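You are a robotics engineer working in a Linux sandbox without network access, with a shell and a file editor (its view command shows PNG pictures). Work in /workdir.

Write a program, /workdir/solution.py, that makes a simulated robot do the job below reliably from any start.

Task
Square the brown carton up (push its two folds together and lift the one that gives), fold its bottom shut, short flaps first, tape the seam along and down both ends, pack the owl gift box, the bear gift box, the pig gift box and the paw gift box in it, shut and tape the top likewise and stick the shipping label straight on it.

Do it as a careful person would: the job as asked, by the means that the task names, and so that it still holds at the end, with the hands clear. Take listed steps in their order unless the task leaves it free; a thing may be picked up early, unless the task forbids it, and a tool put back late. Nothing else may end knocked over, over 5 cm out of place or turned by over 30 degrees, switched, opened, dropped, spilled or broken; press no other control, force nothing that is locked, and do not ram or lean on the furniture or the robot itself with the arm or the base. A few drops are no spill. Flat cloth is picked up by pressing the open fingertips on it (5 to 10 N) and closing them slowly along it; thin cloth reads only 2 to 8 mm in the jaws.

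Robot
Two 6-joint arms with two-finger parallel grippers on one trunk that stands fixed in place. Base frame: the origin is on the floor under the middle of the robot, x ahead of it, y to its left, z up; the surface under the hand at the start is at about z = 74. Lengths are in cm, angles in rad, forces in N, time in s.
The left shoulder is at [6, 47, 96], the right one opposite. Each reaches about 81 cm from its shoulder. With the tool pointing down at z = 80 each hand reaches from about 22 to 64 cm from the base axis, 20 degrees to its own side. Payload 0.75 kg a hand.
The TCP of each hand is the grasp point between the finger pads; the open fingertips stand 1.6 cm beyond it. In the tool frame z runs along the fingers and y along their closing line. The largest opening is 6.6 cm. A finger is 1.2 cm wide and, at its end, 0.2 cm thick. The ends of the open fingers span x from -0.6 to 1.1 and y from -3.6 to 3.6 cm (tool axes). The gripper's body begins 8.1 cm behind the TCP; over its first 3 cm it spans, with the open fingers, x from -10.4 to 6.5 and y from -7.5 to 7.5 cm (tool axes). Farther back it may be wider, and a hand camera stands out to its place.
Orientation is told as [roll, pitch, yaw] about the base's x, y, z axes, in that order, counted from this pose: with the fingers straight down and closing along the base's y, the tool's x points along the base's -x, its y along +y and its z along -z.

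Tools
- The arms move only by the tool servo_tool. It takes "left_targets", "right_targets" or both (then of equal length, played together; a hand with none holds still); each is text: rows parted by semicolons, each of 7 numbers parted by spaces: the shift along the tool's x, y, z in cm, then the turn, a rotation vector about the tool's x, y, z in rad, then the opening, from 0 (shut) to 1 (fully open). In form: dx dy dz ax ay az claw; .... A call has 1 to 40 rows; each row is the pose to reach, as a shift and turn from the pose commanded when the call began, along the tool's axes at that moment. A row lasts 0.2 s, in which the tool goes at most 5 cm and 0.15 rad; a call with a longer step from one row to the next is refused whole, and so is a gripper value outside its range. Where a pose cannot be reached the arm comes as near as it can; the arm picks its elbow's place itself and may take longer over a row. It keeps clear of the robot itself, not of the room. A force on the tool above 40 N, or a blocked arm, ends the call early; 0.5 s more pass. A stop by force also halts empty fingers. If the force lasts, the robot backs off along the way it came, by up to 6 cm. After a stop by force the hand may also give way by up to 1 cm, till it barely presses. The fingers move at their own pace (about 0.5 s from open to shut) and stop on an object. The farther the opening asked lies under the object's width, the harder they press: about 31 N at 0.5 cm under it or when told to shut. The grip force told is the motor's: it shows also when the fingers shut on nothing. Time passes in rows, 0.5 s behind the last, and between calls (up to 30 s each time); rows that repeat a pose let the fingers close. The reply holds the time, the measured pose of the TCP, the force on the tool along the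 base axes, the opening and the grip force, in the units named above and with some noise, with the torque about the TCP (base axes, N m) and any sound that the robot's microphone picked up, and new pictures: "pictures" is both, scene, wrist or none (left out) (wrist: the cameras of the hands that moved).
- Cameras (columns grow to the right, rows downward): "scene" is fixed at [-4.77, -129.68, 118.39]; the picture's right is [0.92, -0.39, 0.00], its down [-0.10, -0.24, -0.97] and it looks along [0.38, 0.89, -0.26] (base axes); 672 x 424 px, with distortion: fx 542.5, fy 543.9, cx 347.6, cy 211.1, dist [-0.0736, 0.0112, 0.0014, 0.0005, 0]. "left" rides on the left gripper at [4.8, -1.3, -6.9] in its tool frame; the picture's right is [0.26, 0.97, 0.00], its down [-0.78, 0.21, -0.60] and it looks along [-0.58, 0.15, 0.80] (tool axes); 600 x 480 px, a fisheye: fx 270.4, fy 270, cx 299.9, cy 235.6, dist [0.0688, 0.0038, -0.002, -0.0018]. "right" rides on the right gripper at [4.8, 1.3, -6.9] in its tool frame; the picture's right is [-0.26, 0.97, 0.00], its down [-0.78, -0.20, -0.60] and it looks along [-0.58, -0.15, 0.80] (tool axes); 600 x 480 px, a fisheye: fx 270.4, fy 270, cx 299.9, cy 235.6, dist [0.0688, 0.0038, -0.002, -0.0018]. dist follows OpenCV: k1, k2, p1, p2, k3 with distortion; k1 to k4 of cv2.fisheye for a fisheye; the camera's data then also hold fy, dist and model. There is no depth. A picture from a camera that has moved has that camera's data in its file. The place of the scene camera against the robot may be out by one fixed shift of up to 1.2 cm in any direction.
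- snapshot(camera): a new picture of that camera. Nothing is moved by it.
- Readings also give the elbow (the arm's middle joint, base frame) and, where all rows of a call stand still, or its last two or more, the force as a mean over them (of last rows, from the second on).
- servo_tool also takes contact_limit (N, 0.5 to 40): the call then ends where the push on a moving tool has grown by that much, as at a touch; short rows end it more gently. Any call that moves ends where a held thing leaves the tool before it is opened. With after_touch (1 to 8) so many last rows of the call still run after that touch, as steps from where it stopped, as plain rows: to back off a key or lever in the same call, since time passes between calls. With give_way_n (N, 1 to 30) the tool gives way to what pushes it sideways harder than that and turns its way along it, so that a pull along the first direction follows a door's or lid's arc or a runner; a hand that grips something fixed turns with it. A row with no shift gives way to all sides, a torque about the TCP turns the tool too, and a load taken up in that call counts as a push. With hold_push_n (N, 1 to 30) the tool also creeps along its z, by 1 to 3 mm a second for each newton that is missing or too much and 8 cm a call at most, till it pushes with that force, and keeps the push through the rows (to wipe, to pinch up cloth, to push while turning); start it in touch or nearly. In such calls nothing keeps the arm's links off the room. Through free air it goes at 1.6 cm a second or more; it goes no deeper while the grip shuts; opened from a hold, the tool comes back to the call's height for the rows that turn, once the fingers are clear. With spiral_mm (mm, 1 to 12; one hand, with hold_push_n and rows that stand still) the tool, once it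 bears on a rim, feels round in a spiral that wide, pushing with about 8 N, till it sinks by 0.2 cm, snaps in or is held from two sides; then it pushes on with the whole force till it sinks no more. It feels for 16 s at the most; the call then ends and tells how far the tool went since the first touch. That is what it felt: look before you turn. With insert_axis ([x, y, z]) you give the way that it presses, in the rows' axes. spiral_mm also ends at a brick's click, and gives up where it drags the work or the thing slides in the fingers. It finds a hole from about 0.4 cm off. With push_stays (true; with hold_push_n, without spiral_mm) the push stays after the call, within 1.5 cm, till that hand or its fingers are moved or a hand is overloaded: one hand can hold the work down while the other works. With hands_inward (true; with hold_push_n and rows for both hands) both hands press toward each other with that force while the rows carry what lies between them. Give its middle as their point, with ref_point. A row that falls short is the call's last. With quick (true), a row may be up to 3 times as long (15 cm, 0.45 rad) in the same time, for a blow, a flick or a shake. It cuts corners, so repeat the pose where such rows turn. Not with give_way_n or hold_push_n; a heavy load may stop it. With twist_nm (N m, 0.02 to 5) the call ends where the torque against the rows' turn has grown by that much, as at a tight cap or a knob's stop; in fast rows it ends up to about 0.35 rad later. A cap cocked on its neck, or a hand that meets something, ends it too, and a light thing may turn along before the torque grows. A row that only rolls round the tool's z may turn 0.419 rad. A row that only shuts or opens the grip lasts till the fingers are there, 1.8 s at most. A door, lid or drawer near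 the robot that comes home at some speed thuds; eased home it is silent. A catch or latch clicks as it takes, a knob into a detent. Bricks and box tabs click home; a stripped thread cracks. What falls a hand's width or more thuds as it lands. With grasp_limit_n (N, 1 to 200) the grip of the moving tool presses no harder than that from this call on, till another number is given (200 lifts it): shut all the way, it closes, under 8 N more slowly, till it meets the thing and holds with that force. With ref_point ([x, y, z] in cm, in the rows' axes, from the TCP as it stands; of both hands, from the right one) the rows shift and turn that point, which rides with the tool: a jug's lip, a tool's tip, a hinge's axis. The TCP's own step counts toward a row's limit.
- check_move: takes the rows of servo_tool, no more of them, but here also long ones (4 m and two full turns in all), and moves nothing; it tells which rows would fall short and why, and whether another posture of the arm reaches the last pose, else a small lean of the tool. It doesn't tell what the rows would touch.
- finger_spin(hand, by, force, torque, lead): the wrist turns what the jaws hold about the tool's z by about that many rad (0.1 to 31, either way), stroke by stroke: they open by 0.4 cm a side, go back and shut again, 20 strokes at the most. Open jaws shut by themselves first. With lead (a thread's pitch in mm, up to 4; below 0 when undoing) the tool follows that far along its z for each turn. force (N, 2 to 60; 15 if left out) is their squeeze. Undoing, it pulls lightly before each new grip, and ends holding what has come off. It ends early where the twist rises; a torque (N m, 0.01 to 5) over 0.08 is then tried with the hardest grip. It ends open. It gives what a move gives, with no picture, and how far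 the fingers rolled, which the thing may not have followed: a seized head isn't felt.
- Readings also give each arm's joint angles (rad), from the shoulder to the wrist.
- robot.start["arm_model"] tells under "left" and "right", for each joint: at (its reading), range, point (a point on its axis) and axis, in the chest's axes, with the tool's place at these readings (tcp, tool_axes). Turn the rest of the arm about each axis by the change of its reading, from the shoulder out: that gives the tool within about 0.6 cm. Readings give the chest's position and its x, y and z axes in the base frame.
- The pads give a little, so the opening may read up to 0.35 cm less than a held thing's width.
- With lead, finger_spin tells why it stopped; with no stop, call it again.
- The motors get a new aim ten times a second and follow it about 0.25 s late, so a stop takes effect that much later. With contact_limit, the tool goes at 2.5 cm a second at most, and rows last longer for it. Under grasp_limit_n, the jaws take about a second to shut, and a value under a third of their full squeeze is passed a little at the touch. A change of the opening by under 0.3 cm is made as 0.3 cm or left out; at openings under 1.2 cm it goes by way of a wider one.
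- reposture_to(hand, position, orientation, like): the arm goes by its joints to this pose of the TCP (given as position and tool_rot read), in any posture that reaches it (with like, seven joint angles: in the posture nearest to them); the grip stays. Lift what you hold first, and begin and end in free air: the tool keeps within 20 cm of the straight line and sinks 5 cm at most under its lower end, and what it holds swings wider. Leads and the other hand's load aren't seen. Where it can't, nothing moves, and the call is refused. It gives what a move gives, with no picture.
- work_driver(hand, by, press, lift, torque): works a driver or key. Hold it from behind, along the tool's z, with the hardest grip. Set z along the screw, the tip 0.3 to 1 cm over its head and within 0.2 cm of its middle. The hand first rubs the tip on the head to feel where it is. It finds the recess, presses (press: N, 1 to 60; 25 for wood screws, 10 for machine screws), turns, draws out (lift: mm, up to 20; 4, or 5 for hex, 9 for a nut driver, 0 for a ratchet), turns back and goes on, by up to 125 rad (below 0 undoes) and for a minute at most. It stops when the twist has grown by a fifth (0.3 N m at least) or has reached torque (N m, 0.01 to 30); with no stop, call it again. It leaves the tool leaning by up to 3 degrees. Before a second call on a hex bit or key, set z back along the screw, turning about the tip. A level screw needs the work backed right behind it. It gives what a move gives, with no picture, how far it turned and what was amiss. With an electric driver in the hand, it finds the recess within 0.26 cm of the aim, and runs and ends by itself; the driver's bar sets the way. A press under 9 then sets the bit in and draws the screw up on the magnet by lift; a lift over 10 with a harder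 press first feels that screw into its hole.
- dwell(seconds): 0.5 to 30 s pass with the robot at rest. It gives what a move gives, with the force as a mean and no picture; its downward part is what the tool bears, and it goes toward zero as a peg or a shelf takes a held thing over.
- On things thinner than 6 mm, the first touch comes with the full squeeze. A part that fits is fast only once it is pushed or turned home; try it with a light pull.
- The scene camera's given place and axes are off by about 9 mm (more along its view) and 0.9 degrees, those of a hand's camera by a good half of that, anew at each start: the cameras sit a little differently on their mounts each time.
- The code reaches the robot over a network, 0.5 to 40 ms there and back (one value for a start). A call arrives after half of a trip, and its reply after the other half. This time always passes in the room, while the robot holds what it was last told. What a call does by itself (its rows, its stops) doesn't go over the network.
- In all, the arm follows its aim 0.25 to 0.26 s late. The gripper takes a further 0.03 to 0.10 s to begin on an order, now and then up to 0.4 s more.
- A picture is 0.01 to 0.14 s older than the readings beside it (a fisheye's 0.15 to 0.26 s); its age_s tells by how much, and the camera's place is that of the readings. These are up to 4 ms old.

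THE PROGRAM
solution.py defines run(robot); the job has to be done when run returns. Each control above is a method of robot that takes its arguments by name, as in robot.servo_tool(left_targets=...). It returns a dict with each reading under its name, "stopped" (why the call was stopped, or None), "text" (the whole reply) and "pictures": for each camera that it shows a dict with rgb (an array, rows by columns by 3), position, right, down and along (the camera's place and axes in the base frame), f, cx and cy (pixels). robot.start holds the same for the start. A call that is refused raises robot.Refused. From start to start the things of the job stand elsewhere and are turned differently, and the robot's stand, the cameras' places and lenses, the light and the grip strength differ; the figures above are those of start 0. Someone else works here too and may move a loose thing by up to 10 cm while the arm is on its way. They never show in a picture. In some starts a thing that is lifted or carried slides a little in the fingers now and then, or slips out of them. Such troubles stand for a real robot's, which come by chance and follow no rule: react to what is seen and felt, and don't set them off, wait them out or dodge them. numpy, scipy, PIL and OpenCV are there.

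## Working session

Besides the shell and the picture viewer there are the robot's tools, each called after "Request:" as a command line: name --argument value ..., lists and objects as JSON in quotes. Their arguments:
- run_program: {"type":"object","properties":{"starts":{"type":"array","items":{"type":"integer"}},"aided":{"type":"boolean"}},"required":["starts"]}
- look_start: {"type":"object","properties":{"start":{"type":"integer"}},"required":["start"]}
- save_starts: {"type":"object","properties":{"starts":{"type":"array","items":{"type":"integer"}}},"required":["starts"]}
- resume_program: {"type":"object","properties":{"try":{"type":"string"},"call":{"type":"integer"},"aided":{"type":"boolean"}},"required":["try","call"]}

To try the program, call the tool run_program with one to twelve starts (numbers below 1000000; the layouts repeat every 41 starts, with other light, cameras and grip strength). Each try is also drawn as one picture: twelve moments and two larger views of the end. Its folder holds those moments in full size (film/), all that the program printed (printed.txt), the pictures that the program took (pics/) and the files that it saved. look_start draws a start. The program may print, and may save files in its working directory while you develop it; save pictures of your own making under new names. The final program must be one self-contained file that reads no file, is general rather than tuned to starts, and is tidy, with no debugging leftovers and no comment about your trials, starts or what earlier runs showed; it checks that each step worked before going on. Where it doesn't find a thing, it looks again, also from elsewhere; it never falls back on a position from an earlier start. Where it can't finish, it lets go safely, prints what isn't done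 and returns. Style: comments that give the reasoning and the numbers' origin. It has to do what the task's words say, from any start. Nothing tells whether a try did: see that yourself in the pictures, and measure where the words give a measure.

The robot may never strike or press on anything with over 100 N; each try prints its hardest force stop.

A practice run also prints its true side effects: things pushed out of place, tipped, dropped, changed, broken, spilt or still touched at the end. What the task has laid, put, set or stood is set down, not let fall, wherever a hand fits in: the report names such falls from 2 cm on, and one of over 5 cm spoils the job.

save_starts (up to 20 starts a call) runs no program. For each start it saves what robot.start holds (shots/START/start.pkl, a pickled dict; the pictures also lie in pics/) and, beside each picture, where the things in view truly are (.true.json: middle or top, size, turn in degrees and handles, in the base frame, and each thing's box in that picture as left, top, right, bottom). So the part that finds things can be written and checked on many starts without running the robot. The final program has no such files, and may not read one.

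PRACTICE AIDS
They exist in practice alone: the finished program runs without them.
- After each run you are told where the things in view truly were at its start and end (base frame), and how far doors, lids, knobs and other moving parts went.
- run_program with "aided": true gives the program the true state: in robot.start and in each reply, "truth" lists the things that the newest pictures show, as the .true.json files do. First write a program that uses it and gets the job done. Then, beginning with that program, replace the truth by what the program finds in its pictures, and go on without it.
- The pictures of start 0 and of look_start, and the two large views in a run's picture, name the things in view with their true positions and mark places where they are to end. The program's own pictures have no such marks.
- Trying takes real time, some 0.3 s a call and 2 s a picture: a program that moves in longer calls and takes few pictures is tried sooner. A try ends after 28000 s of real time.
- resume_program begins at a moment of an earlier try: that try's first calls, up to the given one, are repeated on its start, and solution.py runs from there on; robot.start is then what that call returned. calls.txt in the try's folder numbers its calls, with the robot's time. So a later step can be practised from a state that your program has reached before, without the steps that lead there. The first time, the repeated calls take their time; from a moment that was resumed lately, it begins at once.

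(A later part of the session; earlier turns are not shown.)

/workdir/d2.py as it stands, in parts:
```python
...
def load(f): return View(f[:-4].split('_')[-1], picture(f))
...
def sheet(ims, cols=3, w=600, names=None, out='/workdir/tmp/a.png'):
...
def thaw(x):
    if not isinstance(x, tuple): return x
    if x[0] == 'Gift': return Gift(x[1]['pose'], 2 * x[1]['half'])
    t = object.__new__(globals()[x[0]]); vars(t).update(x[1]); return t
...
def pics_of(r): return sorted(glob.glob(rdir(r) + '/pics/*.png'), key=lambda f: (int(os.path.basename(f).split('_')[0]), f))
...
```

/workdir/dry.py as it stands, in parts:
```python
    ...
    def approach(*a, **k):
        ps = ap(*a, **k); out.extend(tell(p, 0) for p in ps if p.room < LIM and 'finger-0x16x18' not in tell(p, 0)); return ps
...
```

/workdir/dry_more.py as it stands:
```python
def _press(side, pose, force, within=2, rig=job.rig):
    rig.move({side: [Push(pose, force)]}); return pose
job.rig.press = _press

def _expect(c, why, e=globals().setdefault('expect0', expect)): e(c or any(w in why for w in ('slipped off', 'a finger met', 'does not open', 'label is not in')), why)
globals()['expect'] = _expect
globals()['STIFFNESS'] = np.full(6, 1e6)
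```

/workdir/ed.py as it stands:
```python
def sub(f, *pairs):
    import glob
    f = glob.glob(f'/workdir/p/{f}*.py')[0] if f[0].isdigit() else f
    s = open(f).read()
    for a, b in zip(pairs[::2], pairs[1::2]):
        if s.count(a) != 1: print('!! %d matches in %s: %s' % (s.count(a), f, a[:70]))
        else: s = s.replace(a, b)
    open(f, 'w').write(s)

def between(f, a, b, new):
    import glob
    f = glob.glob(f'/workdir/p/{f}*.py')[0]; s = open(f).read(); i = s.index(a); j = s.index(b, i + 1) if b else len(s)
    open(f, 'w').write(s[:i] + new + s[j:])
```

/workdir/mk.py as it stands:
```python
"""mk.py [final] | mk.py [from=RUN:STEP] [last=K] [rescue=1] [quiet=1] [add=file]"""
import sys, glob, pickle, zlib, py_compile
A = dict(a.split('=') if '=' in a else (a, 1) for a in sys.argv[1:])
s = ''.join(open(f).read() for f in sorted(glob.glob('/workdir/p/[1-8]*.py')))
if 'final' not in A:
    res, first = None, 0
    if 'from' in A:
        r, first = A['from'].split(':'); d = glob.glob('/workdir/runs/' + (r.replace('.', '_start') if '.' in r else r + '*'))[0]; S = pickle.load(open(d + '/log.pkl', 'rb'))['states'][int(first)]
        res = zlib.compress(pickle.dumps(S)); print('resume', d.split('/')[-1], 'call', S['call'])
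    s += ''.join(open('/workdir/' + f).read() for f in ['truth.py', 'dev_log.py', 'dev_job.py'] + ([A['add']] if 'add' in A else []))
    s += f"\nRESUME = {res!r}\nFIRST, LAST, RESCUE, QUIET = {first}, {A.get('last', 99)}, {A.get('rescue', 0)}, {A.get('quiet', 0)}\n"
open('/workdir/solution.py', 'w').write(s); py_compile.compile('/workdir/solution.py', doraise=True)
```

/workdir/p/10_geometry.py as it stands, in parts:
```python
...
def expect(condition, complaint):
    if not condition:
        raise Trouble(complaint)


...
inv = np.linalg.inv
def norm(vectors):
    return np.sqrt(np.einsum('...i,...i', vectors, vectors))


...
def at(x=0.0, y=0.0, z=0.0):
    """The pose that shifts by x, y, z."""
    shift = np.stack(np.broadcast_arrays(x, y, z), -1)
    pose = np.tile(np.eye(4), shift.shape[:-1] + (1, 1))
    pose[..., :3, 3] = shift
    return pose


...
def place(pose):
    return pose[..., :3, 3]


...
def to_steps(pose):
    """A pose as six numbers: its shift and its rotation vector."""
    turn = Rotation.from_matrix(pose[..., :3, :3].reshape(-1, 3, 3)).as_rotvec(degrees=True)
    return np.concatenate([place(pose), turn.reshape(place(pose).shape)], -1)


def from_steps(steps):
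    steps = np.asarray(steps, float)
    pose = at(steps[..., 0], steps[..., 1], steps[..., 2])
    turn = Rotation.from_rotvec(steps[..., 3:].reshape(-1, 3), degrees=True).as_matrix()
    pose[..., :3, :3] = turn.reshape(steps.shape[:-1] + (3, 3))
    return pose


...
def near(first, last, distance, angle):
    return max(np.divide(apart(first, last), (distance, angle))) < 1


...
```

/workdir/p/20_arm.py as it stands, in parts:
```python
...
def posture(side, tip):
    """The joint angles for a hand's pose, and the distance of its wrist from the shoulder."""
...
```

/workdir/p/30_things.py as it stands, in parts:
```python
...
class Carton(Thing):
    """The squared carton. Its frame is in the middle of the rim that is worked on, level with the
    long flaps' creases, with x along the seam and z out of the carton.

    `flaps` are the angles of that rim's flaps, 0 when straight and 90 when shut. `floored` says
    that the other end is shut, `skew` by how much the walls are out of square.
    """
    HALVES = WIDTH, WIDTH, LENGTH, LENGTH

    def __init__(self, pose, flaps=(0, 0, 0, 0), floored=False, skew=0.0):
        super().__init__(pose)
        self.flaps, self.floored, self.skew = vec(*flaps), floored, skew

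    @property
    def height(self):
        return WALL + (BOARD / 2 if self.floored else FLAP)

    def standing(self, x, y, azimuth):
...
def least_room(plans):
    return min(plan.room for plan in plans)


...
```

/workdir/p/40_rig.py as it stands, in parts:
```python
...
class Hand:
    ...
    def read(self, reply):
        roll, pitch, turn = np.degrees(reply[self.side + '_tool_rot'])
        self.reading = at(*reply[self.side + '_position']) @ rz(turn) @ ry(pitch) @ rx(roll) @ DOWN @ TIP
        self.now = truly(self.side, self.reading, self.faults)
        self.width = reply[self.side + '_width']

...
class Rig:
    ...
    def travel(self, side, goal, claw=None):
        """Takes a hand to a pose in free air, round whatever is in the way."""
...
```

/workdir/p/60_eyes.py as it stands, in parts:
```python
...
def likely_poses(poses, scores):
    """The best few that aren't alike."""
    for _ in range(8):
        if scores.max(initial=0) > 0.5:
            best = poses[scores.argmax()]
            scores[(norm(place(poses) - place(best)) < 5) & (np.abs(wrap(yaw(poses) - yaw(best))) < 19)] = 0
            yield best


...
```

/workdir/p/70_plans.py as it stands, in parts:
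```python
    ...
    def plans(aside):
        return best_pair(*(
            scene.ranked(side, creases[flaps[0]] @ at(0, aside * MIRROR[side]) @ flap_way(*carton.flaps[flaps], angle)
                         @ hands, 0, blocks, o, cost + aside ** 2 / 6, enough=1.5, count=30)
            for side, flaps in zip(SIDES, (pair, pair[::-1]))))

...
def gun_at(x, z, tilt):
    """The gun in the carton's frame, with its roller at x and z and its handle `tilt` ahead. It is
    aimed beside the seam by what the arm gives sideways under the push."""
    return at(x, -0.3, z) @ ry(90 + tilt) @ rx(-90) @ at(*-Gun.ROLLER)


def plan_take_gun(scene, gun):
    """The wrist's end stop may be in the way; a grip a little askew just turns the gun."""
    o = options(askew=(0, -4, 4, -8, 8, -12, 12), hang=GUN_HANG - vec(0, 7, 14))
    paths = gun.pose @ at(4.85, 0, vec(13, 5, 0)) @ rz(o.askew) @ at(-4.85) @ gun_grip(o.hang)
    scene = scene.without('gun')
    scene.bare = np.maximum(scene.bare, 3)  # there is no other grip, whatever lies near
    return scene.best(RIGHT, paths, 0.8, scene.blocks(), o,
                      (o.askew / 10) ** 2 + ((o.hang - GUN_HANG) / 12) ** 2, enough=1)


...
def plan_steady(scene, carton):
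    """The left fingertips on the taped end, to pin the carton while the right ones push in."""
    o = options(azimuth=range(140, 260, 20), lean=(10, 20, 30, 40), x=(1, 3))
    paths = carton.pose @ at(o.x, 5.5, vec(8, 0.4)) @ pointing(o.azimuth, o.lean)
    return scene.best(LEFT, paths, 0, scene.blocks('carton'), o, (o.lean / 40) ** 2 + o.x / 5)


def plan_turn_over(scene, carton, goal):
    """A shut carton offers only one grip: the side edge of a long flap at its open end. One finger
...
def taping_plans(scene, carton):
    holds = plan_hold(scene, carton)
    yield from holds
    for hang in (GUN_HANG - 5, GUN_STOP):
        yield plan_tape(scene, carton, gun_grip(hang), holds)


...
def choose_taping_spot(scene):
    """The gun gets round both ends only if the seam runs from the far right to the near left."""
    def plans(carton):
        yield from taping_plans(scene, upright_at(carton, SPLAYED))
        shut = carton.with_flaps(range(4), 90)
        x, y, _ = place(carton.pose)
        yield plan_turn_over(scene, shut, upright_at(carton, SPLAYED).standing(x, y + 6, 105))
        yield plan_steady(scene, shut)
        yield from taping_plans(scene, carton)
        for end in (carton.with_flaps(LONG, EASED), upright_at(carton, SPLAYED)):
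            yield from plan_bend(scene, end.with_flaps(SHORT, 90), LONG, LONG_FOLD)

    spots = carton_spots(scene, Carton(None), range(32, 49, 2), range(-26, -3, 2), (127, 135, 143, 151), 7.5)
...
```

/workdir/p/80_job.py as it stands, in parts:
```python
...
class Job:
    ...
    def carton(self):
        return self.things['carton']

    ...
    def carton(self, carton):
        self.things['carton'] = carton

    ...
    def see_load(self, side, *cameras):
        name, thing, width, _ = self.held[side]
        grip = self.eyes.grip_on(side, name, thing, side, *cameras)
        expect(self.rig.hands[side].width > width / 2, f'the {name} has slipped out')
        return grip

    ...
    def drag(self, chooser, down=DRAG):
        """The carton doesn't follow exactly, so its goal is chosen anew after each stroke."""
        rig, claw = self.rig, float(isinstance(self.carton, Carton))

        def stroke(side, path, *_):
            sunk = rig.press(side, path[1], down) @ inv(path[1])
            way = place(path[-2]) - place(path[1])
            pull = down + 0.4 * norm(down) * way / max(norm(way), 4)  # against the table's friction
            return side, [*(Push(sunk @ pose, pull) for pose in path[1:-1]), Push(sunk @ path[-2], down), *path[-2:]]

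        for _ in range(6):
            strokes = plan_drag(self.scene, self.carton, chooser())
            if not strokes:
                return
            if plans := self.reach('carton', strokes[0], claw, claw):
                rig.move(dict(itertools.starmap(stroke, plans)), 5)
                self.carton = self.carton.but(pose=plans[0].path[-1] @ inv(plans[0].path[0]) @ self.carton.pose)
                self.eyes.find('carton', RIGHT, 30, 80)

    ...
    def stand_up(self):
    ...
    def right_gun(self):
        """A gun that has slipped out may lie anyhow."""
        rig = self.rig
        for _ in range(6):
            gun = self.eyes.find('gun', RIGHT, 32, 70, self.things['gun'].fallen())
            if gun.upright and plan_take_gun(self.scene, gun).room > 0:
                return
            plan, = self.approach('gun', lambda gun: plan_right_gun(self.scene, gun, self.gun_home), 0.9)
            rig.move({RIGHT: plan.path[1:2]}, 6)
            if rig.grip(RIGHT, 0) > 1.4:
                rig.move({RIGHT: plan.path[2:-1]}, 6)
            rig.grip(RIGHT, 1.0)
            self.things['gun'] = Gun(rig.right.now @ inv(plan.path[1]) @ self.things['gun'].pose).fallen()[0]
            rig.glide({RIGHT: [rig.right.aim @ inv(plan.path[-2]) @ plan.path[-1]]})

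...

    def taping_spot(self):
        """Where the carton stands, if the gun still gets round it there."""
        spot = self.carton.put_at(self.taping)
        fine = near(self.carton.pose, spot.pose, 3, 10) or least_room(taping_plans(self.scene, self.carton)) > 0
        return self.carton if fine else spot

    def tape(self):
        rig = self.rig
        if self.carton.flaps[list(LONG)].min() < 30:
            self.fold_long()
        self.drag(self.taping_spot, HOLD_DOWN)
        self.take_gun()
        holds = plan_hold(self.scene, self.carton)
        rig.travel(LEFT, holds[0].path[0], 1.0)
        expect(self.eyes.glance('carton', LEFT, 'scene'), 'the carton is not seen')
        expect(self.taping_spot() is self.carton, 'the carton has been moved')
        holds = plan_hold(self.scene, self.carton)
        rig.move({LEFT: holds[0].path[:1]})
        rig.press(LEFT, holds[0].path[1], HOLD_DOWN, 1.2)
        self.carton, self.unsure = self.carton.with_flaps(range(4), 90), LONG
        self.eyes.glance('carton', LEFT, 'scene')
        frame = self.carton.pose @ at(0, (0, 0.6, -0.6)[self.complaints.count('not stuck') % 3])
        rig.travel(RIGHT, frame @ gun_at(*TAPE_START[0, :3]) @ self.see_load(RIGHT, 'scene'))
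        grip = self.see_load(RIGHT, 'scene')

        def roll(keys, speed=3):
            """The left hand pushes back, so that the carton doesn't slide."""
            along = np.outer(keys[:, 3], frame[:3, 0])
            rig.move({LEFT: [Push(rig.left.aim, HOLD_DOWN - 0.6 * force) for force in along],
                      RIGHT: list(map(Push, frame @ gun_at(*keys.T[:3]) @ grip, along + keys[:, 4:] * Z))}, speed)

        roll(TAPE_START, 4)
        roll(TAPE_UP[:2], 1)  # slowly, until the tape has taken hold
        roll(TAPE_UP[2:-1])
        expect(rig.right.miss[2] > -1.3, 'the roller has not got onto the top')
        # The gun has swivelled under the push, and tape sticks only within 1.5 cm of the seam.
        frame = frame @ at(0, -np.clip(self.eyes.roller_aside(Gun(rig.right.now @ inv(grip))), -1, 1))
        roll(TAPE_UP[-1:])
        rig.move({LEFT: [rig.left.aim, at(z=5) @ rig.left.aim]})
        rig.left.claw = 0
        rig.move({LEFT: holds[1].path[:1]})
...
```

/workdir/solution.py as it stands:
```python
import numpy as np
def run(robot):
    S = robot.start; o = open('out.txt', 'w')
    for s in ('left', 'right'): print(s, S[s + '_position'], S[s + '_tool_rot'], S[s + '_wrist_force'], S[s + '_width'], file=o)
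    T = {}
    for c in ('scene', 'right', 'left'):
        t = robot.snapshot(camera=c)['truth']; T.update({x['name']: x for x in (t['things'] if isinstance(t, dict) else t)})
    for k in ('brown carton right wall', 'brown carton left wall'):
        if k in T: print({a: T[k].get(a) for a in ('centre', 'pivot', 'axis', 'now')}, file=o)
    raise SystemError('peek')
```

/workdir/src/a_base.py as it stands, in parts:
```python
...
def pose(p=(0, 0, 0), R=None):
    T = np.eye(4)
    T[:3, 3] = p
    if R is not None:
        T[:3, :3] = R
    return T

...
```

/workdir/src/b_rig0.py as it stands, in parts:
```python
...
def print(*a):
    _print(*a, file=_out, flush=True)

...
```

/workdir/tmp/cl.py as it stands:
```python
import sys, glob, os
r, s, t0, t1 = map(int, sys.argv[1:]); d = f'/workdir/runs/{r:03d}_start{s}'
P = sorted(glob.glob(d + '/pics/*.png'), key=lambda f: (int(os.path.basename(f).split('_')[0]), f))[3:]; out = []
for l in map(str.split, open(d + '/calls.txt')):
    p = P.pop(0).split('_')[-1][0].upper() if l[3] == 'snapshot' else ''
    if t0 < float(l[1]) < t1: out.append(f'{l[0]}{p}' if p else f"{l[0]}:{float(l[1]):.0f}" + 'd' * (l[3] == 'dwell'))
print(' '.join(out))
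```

View /workdir/tmp/a.png

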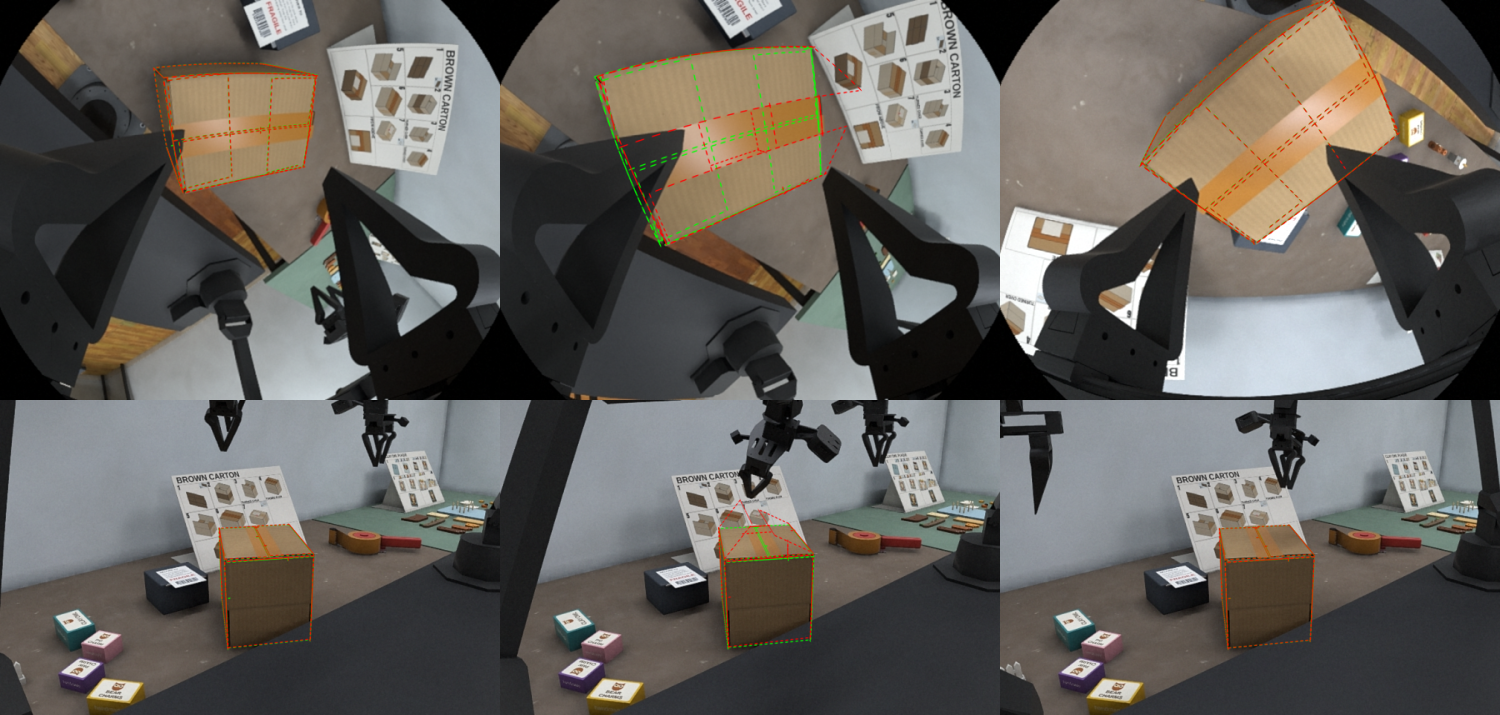

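```bash
cd /workdir && sed -n 215,250p p/60_eyes.py; sed -n 1,83p p/10_geometry.py
```

```text
        has both before it while that hand holds the flaps."""
        self.rig.wait(0.5)
        roller, across = gun.pose @ at(*Gun.ROLLER), self.scene.things['carton'].pose[:3, 1]
        merit, seen = self.tried([self.view(LEFT)], 'gun', gun, ROLLING, roller)
        return place(seen.pose @ at(*Gun.ROLLER) - roller) @ across * (merit > 0.45)  # end on, it shows few edges

    def sees_paint(self, name, side):
        """Whether a thing's colour is still where it was."""
        self.rig.wait(0.5)
        view, thing = self.view(side), self.scene.things[name]
        return shown(view, self.mask(view, name), thing, thing.pose) > 0.55

    def sees_tape(self, side, end):
        """The taped share of the way from 3 cm down that end well onto the seam. Tape makes the blue
        0.4 to 0.6 weaker than it is 5.5 cm to either side, except farther off, where it glares."""
        pose = self.scene.things['carton'].pose
        self.rig.rest(OTHER[side])
        self.aim(side, place(pose @ at(8 * end)), 24, 45, yaw(pose) + 90 + 90 * end)
        self.glance('carton', side, 'scene')
        line = vec(*((LENGTH + BOARD, 0, z) for z in (-3, -1.5)), *((x, 0, 0) for x in (10, 8, 6)))
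        points = line * (end, 1, 1) + np.outer((-1, 1, -5.5, 5.5), Y)[:, None]
        view = self.view(side)
        pixels = view.project(apply(self.scene.things['carton'].pose, points))
        blue, clear = view.sample(view.colour[..., 1], pixels), view.sample(view.clear, pixels).min(0) > 0.9
        return np.mean((blue[:2].mean(0) < blue[2:].mean(0) - 0.15) | ~clear)

    def survey(self):
        """Finds the things, and calibrates the robot by seeing them from many postures."""
        shapes = {'carton': Flat(at(z=TABLE)), 'gun': Gun(at(z=TABLE + Gun.HEIGHT)),
                  'feeder': Feeder(at(z=TABLE + Feeder.HEIGHT)),
                  **{name: Gift(at(z=TABLE + size[2] / 2), size) for name, size in GIFT_SIZES.items()}}
        self.views = [self.view(camera) for camera in (LEFT, RIGHT, 'scene')]
        looks = map(self.look_down, lattice((40, 52, 30), (36, 18, -2, -26, -55), [TABLE]))
        first = self.views[:2] + list(itertools.islice(looks, 5))
        self.find_casts()
        guesses = {name: [] for name in shapes}
"""Makes up a flat carton, packs four gift boxes in it, tapes it shut and labels it.

The parts of this file, in order: geometry, the arms' kinematics and bulk, the things and the
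room that they leave, driving the arms, seeing, planning each step, and the job itself.

Lengths are in cm, angles in degrees, forces in N. A pose is a 4 x 4 matrix, or an array of
them: planning lays out every way of doing a step as an array [option, waypoint] and rates them
all at once. A hand's pose is that of the point between the ends of its fingers.
"""
import itertools
from collections import namedtuple
from contextlib import suppress
from functools import lru_cache, partial
from types import SimpleNamespace

import cv2
import numpy as np
from scipy import ndimage
from scipy.linalg import block_diag
from scipy.spatial.transform import Rotation


class Trouble(Exception):
    """A step can't be done as things stand, or didn't work."""


def expect(condition, complaint):
    if not condition:
        raise Trouble(complaint)


# ==== Geometry ====================================================================================

Y, Z = np.eye(3)[1:]
inv = np.linalg.inv


def norm(vectors):
    return np.sqrt(np.einsum('...i,...i', vectors, vectors))


def vec(*numbers):
    return np.array(numbers, float)


def sin(angle):
    return np.sin(np.radians(angle))


def cos(angle):
    return np.cos(np.radians(angle))


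def atan2(y, x):
    return np.degrees(np.arctan2(y, x))


def wrap(angle, period=360):
    return (angle + period / 2) % period - period / 2


def at(x=0.0, y=0.0, z=0.0):
    """The pose that shifts by x, y, z."""
    shift = np.stack(np.broadcast_arrays(x, y, z), -1)
    pose = np.tile(np.eye(4), shift.shape[:-1] + (1, 1))
    pose[..., :3, 3] = shift
    return pose


def about(axis, angle):
    """The pose that turns about axis 0, 1 or 2."""
    pose = at(np.zeros(np.shape(angle)))
    i, j = (axis + 1) % 3, (axis + 2) % 3
    pose[..., i, i] = pose[..., j, j] = cos(angle)
    pose[..., j, i] = sin(angle)
    pose[..., i, j] = -pose[..., j, i]
    return pose


rx, ry, rz = (partial(about, axis) for axis in range(3))
DOWN = ry(180)  # the tool's axes at orientation [0, 0, 0]
```

```bash
cd /workdir && export OMP_NUM_THREADS=1 OPENBLAS_NUM_THREADS=1; grep -n "def from_steps" -A7 p/10_geometry.py; cat > tmp/e.py <<'EOF'
from ed import *
sub('30', '''    HALVES = WIDTH, WIDTH, LENGTH, LENGTH
''', '''    HALVES = WIDTH, WIDTH, LENGTH, LENGTH
    CLEAR = property(lambda self: 0.73 if self.flaps.min() > 80 else 0.8)  # tape hides the seam
''')
sub('70', '''def plan_take_gun(scene, gun):''', '''def within_reach(guns, grip):
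    """The hand's poses for these of the gun. Where the arm would be up to 5 cm too short, the gun
    is leaned about its roller toward the shoulder."""
    rollers, wrists = place(guns @ at(*Gun.ROLLER)), place(guns @ grip @ inv(WRIST_TO_TIP))
    axes, span = np.cross(wrists - rollers, SHOULDER[RIGHT] - rollers), norm(wrists - SHOULDER[RIGHT])
    leans = axes * np.degrees(np.clip(span + 0.5 - REACH, 0, 5) * span / norm(axes) ** 2)[:, None]
    return from_steps(np.c_[rollers, leans]) @ at(*-rollers.T) @ guns @ grip


def plan_take_gun(scene, gun):''')
sub('80', '''        rig.travel(RIGHT, frame @ gun_at(*TAPE_START[0, :3]) @ self.see_load(RIGHT, 'scene'))
        grip = self.see_load(RIGHT, 'scene')

        def roll''', '''
        def way(keys):
            return within_reach(frame @ gun_at(*keys.T[:3]), rig.right.load.grip)

        def roll''',
"list(map(Push, frame @ gun_at(*keys.T[:3]) @ grip, along", "list(map(Push, way(keys), along",
'''        roll(TAPE_START, 4)
''', '''        self.see_load(RIGHT, 'scene')
        rig.travel(RIGHT, way(TAPE_START)[0])
        grip = self.see_load(RIGHT, 'scene')
        roll(TAPE_START, 4)
''',
'''    def taping_spot(self):
''', '''    def taping_spot(self, within=2.0):
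''',
"fine = near(self.carton.pose, spot.pose, 3, 10) or least_room(taping_plans(self.scene, self.carton)) > 0\n        return self.carton if fine else spot",
"close = near(self.carton.pose, spot.pose, within, 3.3 * within)\n        return self.carton if close or least_room(taping_plans(self.scene, self.carton)) > 0 else spot",
"expect(self.taping_spot() is", "expect(self.taping_spot(3) is",
"        for _ in range(6):\n            try:", "        for _ in range(8):\n            try:")
EOF
PYTHONPATH=. python3 tmp/e.py; awk 'length > 120' p/*.py; python3 mkf.py 128 214 405 7 7 'C(taping,90,90,55,55)' add_tape.py; sed -i 's/span + 0.5 - REACH/span + 3 - REACH/' solution.py
```

```text
111:def from_steps(steps):
112-    steps = np.asarray(steps, float)
113-    pose = at(steps[..., 0], steps[..., 1], steps[..., 2])
114-    turn = Rotation.from_rotvec(steps[..., 3:].reshape(-1, 3), degrees=True).as_matrix()
115-    pose[..., :3, :3] = turn.reshape(steps.shape[:-1] + (3, 3))
116-    return pose
117-
118-
folding [ 36.  -10.   92.1] 143 skew 0.0 flaps [0. 0. 0. 0.] taping [ 36.  -10.   92.1] 143 skew 0.0 flaps [0. 0. 0. 0.] packing [34.   6.  84.3] 95 skew 0.0 flaps [-20. -20. -45. -45.]
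```

Request:
resume_program --try "128_start214" --call 405 --aided true

```text
start 214: the program ran to its end; ended at 1246 s after 97 calls; force stops 1, the hardest at 42 N; side effects: none; picture: runs/132_start214/film.png
truly, at the start (base frame, cm): brown carton middle [50.0, -22.9, 74.2], turned -98.0 degrees; owl gift box middle [31.7, -5.3, 76.1], turned -3.0 degrees; brown carton inside top [45.6, -22.3, 82.3], turned -98.0 degrees; bear gift box middle [29.0, 9.8, 75.6], turned -96.0 degrees; pig gift box middle [43.8, -4.9, 75.7], turned -158.0 degrees; paw gift box middle [45.1, 11.2, 75.4], turned 50.0 degrees; shipping label middle [55.0, 1.4, 81.5], turned -97.0 degrees; brown carton back bottom flap middle [38.8, -37.5, 75.1], turned to 0.0 degrees (shut 90.0, open 0.0); brown carton front bottom flap middle [40.9, -21.7, 74.2], turned to 0.0 degrees (shut 90.0, open 0.0); brown carton left bottom flap middle [41.7, -18.7, 74.8], turned to 0.0 degrees (shut 90.0, open 0.0); brown carton right bottom flap middle [38.8, -40.5, 74.5], turned to -0.0 degrees (shut 90.0, open 0.0); brown carton back wall middle [47.9, -38.7, 75.1], turned to 178.0 degrees (shut 90.0, open 0.0); label feeder middle [57.6, 1.0, 77.7], turned -97.0 degrees; brown carton left wall middle [50.4, -19.9, 74.8], turned to 2.0 degrees (shut 90.0, open 0.0); brown carton back top flap middle [56.9, -39.9, 75.1], turned to 0.0 degrees (shut 90.0, open 0.0); brown carton front top flap middle [59.0, -24.1, 74.2], turned to 0.0 degrees (shut 90.0, open 0.0)
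truly, at the end (base frame, cm): brown carton middle [41.5, -3.3, 87.1], turned 141.0 degrees; owl gift box middle [56.1, 26.1, 76.1], turned 0.0 degrees; brown carton inside top [36.4, -9.7, 91.6], turned 141.0 degrees; bear gift box middle [30.3, 28.2, 75.6], turned -140.0 degrees; pig gift box middle [46.5, 24.1, 75.7], turned -150.0 degrees; paw gift box middle [40.3, 30.1, 75.4], turned 30.0 degrees; shipping label middle [55.0, 1.4, 81.5], turned -97.0 degrees; brown carton back bottom flap middle [34.2, -13.2, 92.2], turned to 90.3 degrees (shut 90.0, open 0.0); brown carton back wall middle [31.7, -16.4, 87.1], turned to 88.2 degrees (shut 90.0, open 0.0); little owl middle [31.5, 41.0, 75.9], turned -90.0 degrees; picket fence middle [39.5, 42.5, 75.9], turned -90.0 degrees; brown carton front bottom flap middle [38.9, -6.5, 92.2], turned to 90.4 degrees (shut 90.0, open 0.0); picket fence middle [47.0, 41.0, 75.9], turned -90.0 degrees; brown carton right bottom flap middle [31.1, -5.3, 91.6], turned to 93.2 degrees (shut 90.0, open 0.0); brown carton back top flap middle [31.6, -16.4, 78.0], turned to -0.2 degrees (shut 90.0, open 0.0); cottage roof middle [51.0, 55.5, 78.3], turned -90.0 degrees
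truly, parts that move: brown carton back bottom flap turns from 90 (shut) to 0 (open) degrees: 0 at the start, -35.1 to 90.4 on the way, 90.3 at the end; brown carton front bottom flap turns from 90 (shut) to 0 (open) degrees: 0 at the start, -36.5 to 90.4 on the way, 90.4 at the end; brown carton left bottom flap turns from 90 (shut) to 0 (open) degrees: 0 at the start, -6.6 to 151.3 on the way, 92.1 at the end; brown carton right bottom flap turns from 90 (shut) to 0 (open) degrees: -0 at the start, -22.8 to 151.7 on the way, 93.2 at the end; brown carton back wall turns from 90 (shut) to 0 (open) degrees: 178 at the start, 45 to 178 on the way, 88.2 at the end; brown carton left wall turns from 90 (shut) to 0 (open) degrees: 2 at the start, 2 to 135 on the way, 91.8 at the end; brown carton back top flap turns from 90 (shut) to 0 (open) degrees: 0 at the start, -1.7 to 3.5 on the way, -0.2 at the end; brown carton front top flap turns from 90 (shut) to 0 (open) degrees: 0 at the start, 0 to 4.8 on the way, 1.4 at the end
Done.
```

```bash
cd /workdir && cut -c1-260 runs/132_start214/out.txt | grep -v "heard rip$" | head -50
```

```text
 1085 == 7 tape the bottom
 1092 #0 see gun rs 1.24 err [-0.2  0.2  0.   0.9]
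 1098 #1 see gun rs 1.26 err [-0.1  0.1  0.   0.7]
 1103   width 2.17 miss [ 0.2 -0.2 -0. ]
 1110 #2 see carton ls 1.01 err [-0.3  0.1  0.1 -0.2] [ 0 -2  1  0  0] true [ 35.8  -9.4  92.1 138.6] [ 2 92 92 53 53]
 1117   press left [0.  0.  0.2]
 1118 #3 see carton ls 1.01 err [-0.4  0.1  0.1 -0.1] [ 0 -2 -2 -1  0] true [ 36.   -8.9  92.1 138.9] [ 2 92 92 90 90]
 1119 #4 grip gun 1.01 [ -0.6   0.    0.3  -1.1 -13.3   0.8] roller err [0.  0.1 0.3]
 1128 #5 grip gun 0.82 [-0.1  0.   0.4  0.6 -6.4 -0.9] roller err [-0.3  0.3 -0.1]
 1133  ROLL [-14.3   0.2  -3. ] b-0.2 [-12.7   0.5  -5.3] b0.2 C [-0.3 -0.2  0.2]
 1141  ROLL [-12.7   0.8  -3.4] b0.4 [-12.6   0.8  -1.7] b0.4 [-12.7   0.6  -0.5] b0.3 C [-0.3 -0.2  0.2]
 1148  ROLL [-10.1  -0.6   1.6] b-0.6 [-7.6 -0.2  1.5] b-0.1 C [-0.3 -0.1 -0.3]
 1149 #6 ASIDE 0.02 merit 0.75 true -0.36
 1152 heard rip, rip
 1152  ROLL [-2.5  0.1  1.4] b0.1 C [-0.3 -0.1 -0.3]
 1163   press left [0.  0.  0.3]
 1166 heard rip, rip
 1173 heard rip, rip, rip
 1182  ROLL [ 1.2 -0.   1.4] b-0.3 [ 3.5 -0.   1.5] b-0.3 [ 8.1 -0.2  1.3] b-0.3 [14.2  0.5  0. ] b-0.1 [12.6  0.5 -2.6] b-0.1 [12.6  0.7 -5.7] b0.8 C [-1.3 -0.3  2.5]
 1183  ROLL [12.6 -0.1 -5.7] b-0.0 C [-1.3 -0.3  2.5]
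 1185  ROLL [12.8 -0.1 -5.5] b-0.0 C [-1.3 -0.2  2.2]
 1186  ROLL [13.3 -0.2 -5. ] b-0.1 C [-1.3 -0.2  2.2]
 1188  ROLL [13.9 -0.5 -4.6] b-0.2 C [-1.3 -0.2  2.4]
 1191 heard snap
 1191  ROLL [19.1 -1.2  4.3] b-0.5 C [-1.3 -0.2  2.4]
 1210 #7 grip gun 0.86 [-0.1 -0.   0.4 -0.5  0.4  0.6] roller err [-0.2  0.  -0.6]
 1231 #8 see carton rs 0.96 err [-0.3  0.2  0.   0.1] [ 0 -3 -2  0  0] true [ 36.6  -9.9  92.1 141. ] [ 2 93 92 90 90]
 1242 #9 see carton ls 0.95 err [-0.3  0.1  0.1 -0.1] [ 0 -3 -2  0  0] true [ 36.6  -9.9  92.1 141.2] [ 2 93 92 90 90]
 1246 real 1186 s, 56 calls, 42 pictures
```

```bash
cd /workdir && export OMP_NUM_THREADS=1 OPENBLAS_NUM_THREADS=1; cat tmp/fin.py; python3 - <<'EOF'
exec(open('/workdir/d2.py').read())
C,g=pickle.load(open('tmp/c214.pkl','rb'))[426]; C=thaw(C)
K=np.vstack([TAPE_START,TAPE_UP,TAPE_ON,TAPE_CUT,TAPE_OFF]); G=C.pose@gun_at(*K.T[:3])
print(posture(RIGHT,G@g)[1].round(1)); H=within_reach(G,g); print(posture(RIGHT,H)[1].round(1)); print(to_steps(inv(C.pose)@H@inv(G@g)@C.pose)[12:,3:].round().T)
P=pics_of((132,214)); sheet([P[-4],P[-1]],2,500)
EOF
```

```text
"""fin.py RUN: for each try, the four tape-check pictures (cropped) and the last one"""
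exec(open('d2.py').read())
ims=[];names=[]
for d in sorted(glob.glob('runs/%s_*'%sys.argv[1])):
    if 'Done.' not in open(d+'/printed.txt').read(): continue
    fs=sorted(glob.glob(d+'/pics/*.png'),key=lambda f:int(os.path.basename(f).split('_')[0]))
    n=[int(os.path.basename(f).split('_')[0]) for f in fs]; c=[f[:-4].split('_')[-1] for f in fs]
    k=[i for i in range(2,len(fs)) if c[i]==c[i-2]!='scene' and c[i-1]=='scene' and n[i]-n[i-2]==2]
    pick=[fs[i] for i in (k if len(k)<=4 else k[:2]+k[-2:])]+[[f for f in fs if f.endswith('right.png')][-1]]
    if len(k)!=4: print(d,len(k),'tape looks')
    for f in pick:
        im=np.array(Image.open(f).convert('RGB'))[::-1,::-1]; ims.append(im[170:470,120:450]); names.append(d.split('start')[-1])
sheet(ims,10,165,names)
[58.  57.6 56.7 56.4 56.5 57.3 57.6 57.  55.2 54.  52.8 54.4 59.  60.8 62.1 63.3 63.1 62.3 62.4 60.2 58.7 57.2 55.7 60.8 59.9]
[58.  57.6 56.7 56.4 56.5 57.3 57.6 57.  55.2 54.  52.8 54.4 59.  59.5 59.5 59.4 59.4 59.4 59.4 59.5 58.7 57.2 55.7 59.5 59.5]
[[ 0. -2. -3. -5. -4. -3. -2. -1. -0. -0.  0. -2. -1.]
 [-0. -1. -1. -2. -2. -1. -1. -0.  0.  0. -0. -1. -0.]
 [-0.  1.  3.  5.  5.  4.  4.  1. -0.  0. -0.  1.  0.]]
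```

View /workdir/tmp/a.png

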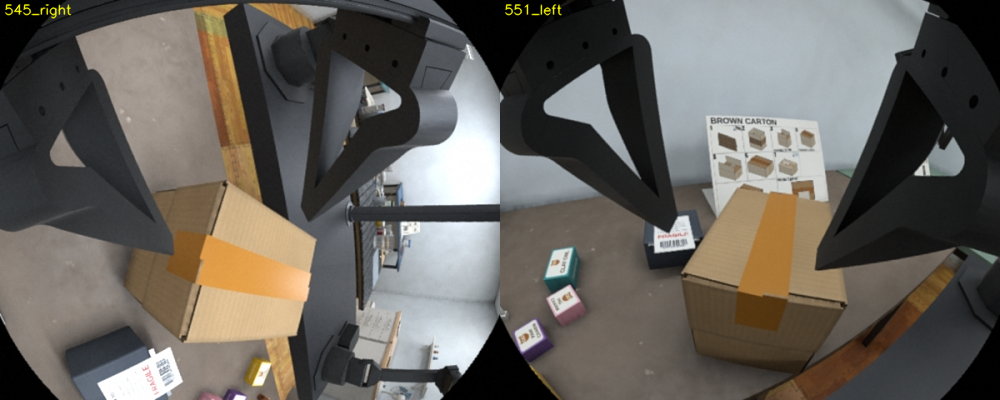

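```bash
cd /workdir && export OMP_NUM_THREADS=1 OPENBLAS_NUM_THREADS=1; python3 tmp/fin.py 128; python3 tmp/cl.py 128 216 760 900
```

```text
333:762 334:765 335:768 336:769 337:778 338:785 339:786 340:788 341:791 342:794 343:799 344:807 345:812 346:813d 347R 348S 349:821 350:824 351:825 352:827 353:831 354:832d 355R 356S 357R 358:842 359:846 360:847d 361L 362S 363L 364:853 365:860 366:861d 367L 368R 369S 370:871 371:872 372:874 373:882 374:888 375:890 376:893 377:897
```

View /workdir/tmp/a.png

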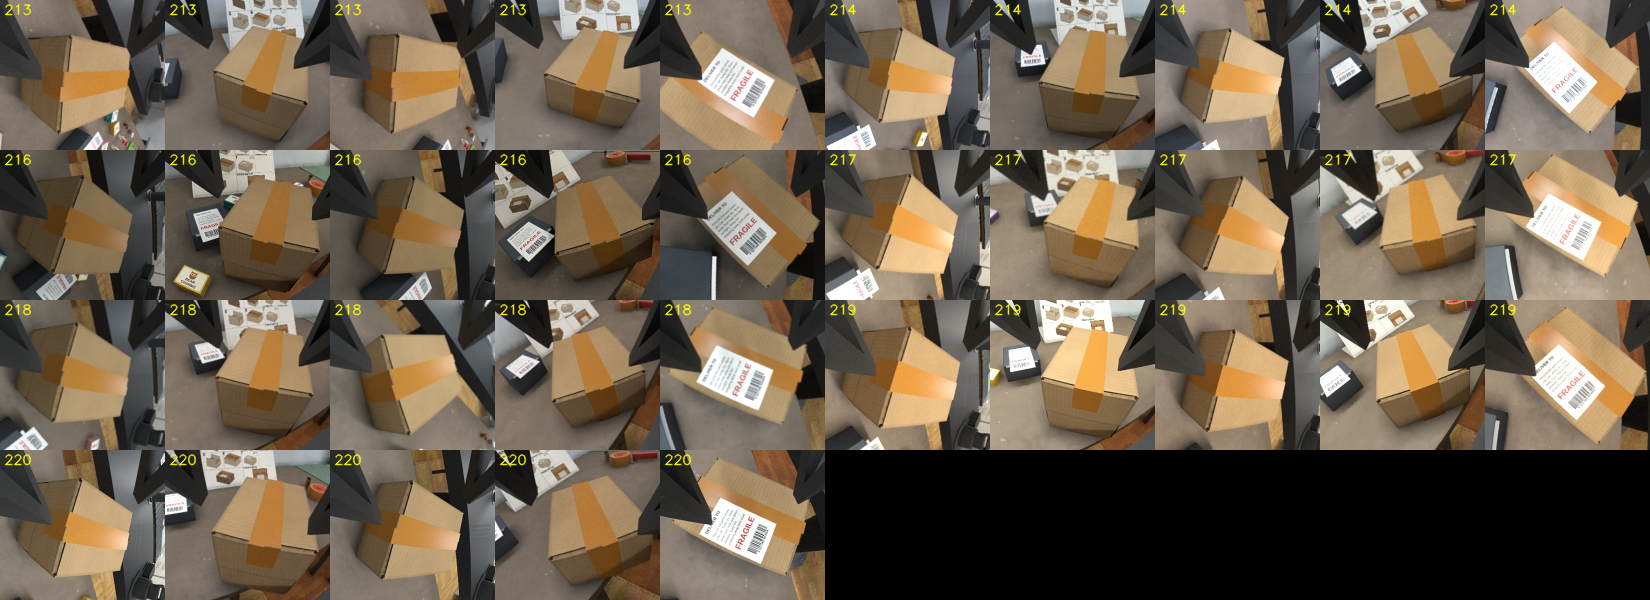

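```bash
cd /workdir && export OMP_NUM_THREADS=1 OPENBLAS_NUM_THREADS=1; cat > tmp/e.py <<'EOF'
from ed import *
sub('80', '''        rig = self.rig
        if self.carton.floored:  # it slipped out on the way
            return self.stand_up()
        left, right = self.approach('carton', lambda carton: [
            plan_steady(self.scene, carton), plan_turn_over(self.scene, carton, self.packing)], 0, 0.45)
''', '''        def plans(carton):
            return plan_steady(self.scene, carton), plan_turn_over(self.scene, carton, self.packing)

        rig = self.rig
        if self.carton.floored:  # it slipped out on the way
            return self.stand_up()
        if least_room(plans(self.carton)) < -1:
            self.drag(self.taping_spot)
        left, right = self.approach('carton', plans, 0, 0.45)
''')
EOF
PYTHONPATH=. python3 tmp/e.py; awk 'length > 120' p/*.py; timeout 550 python3 dry.py "[38,5]" 0.0 2>&1 | tail -4 | cut -c1-400; python3 mk.py final && cp solution.py final_133.py && rm -rf p_bak19 && cp -r p p_bak19
```

```text
38l cpu62: 
5l cpu86: 
```

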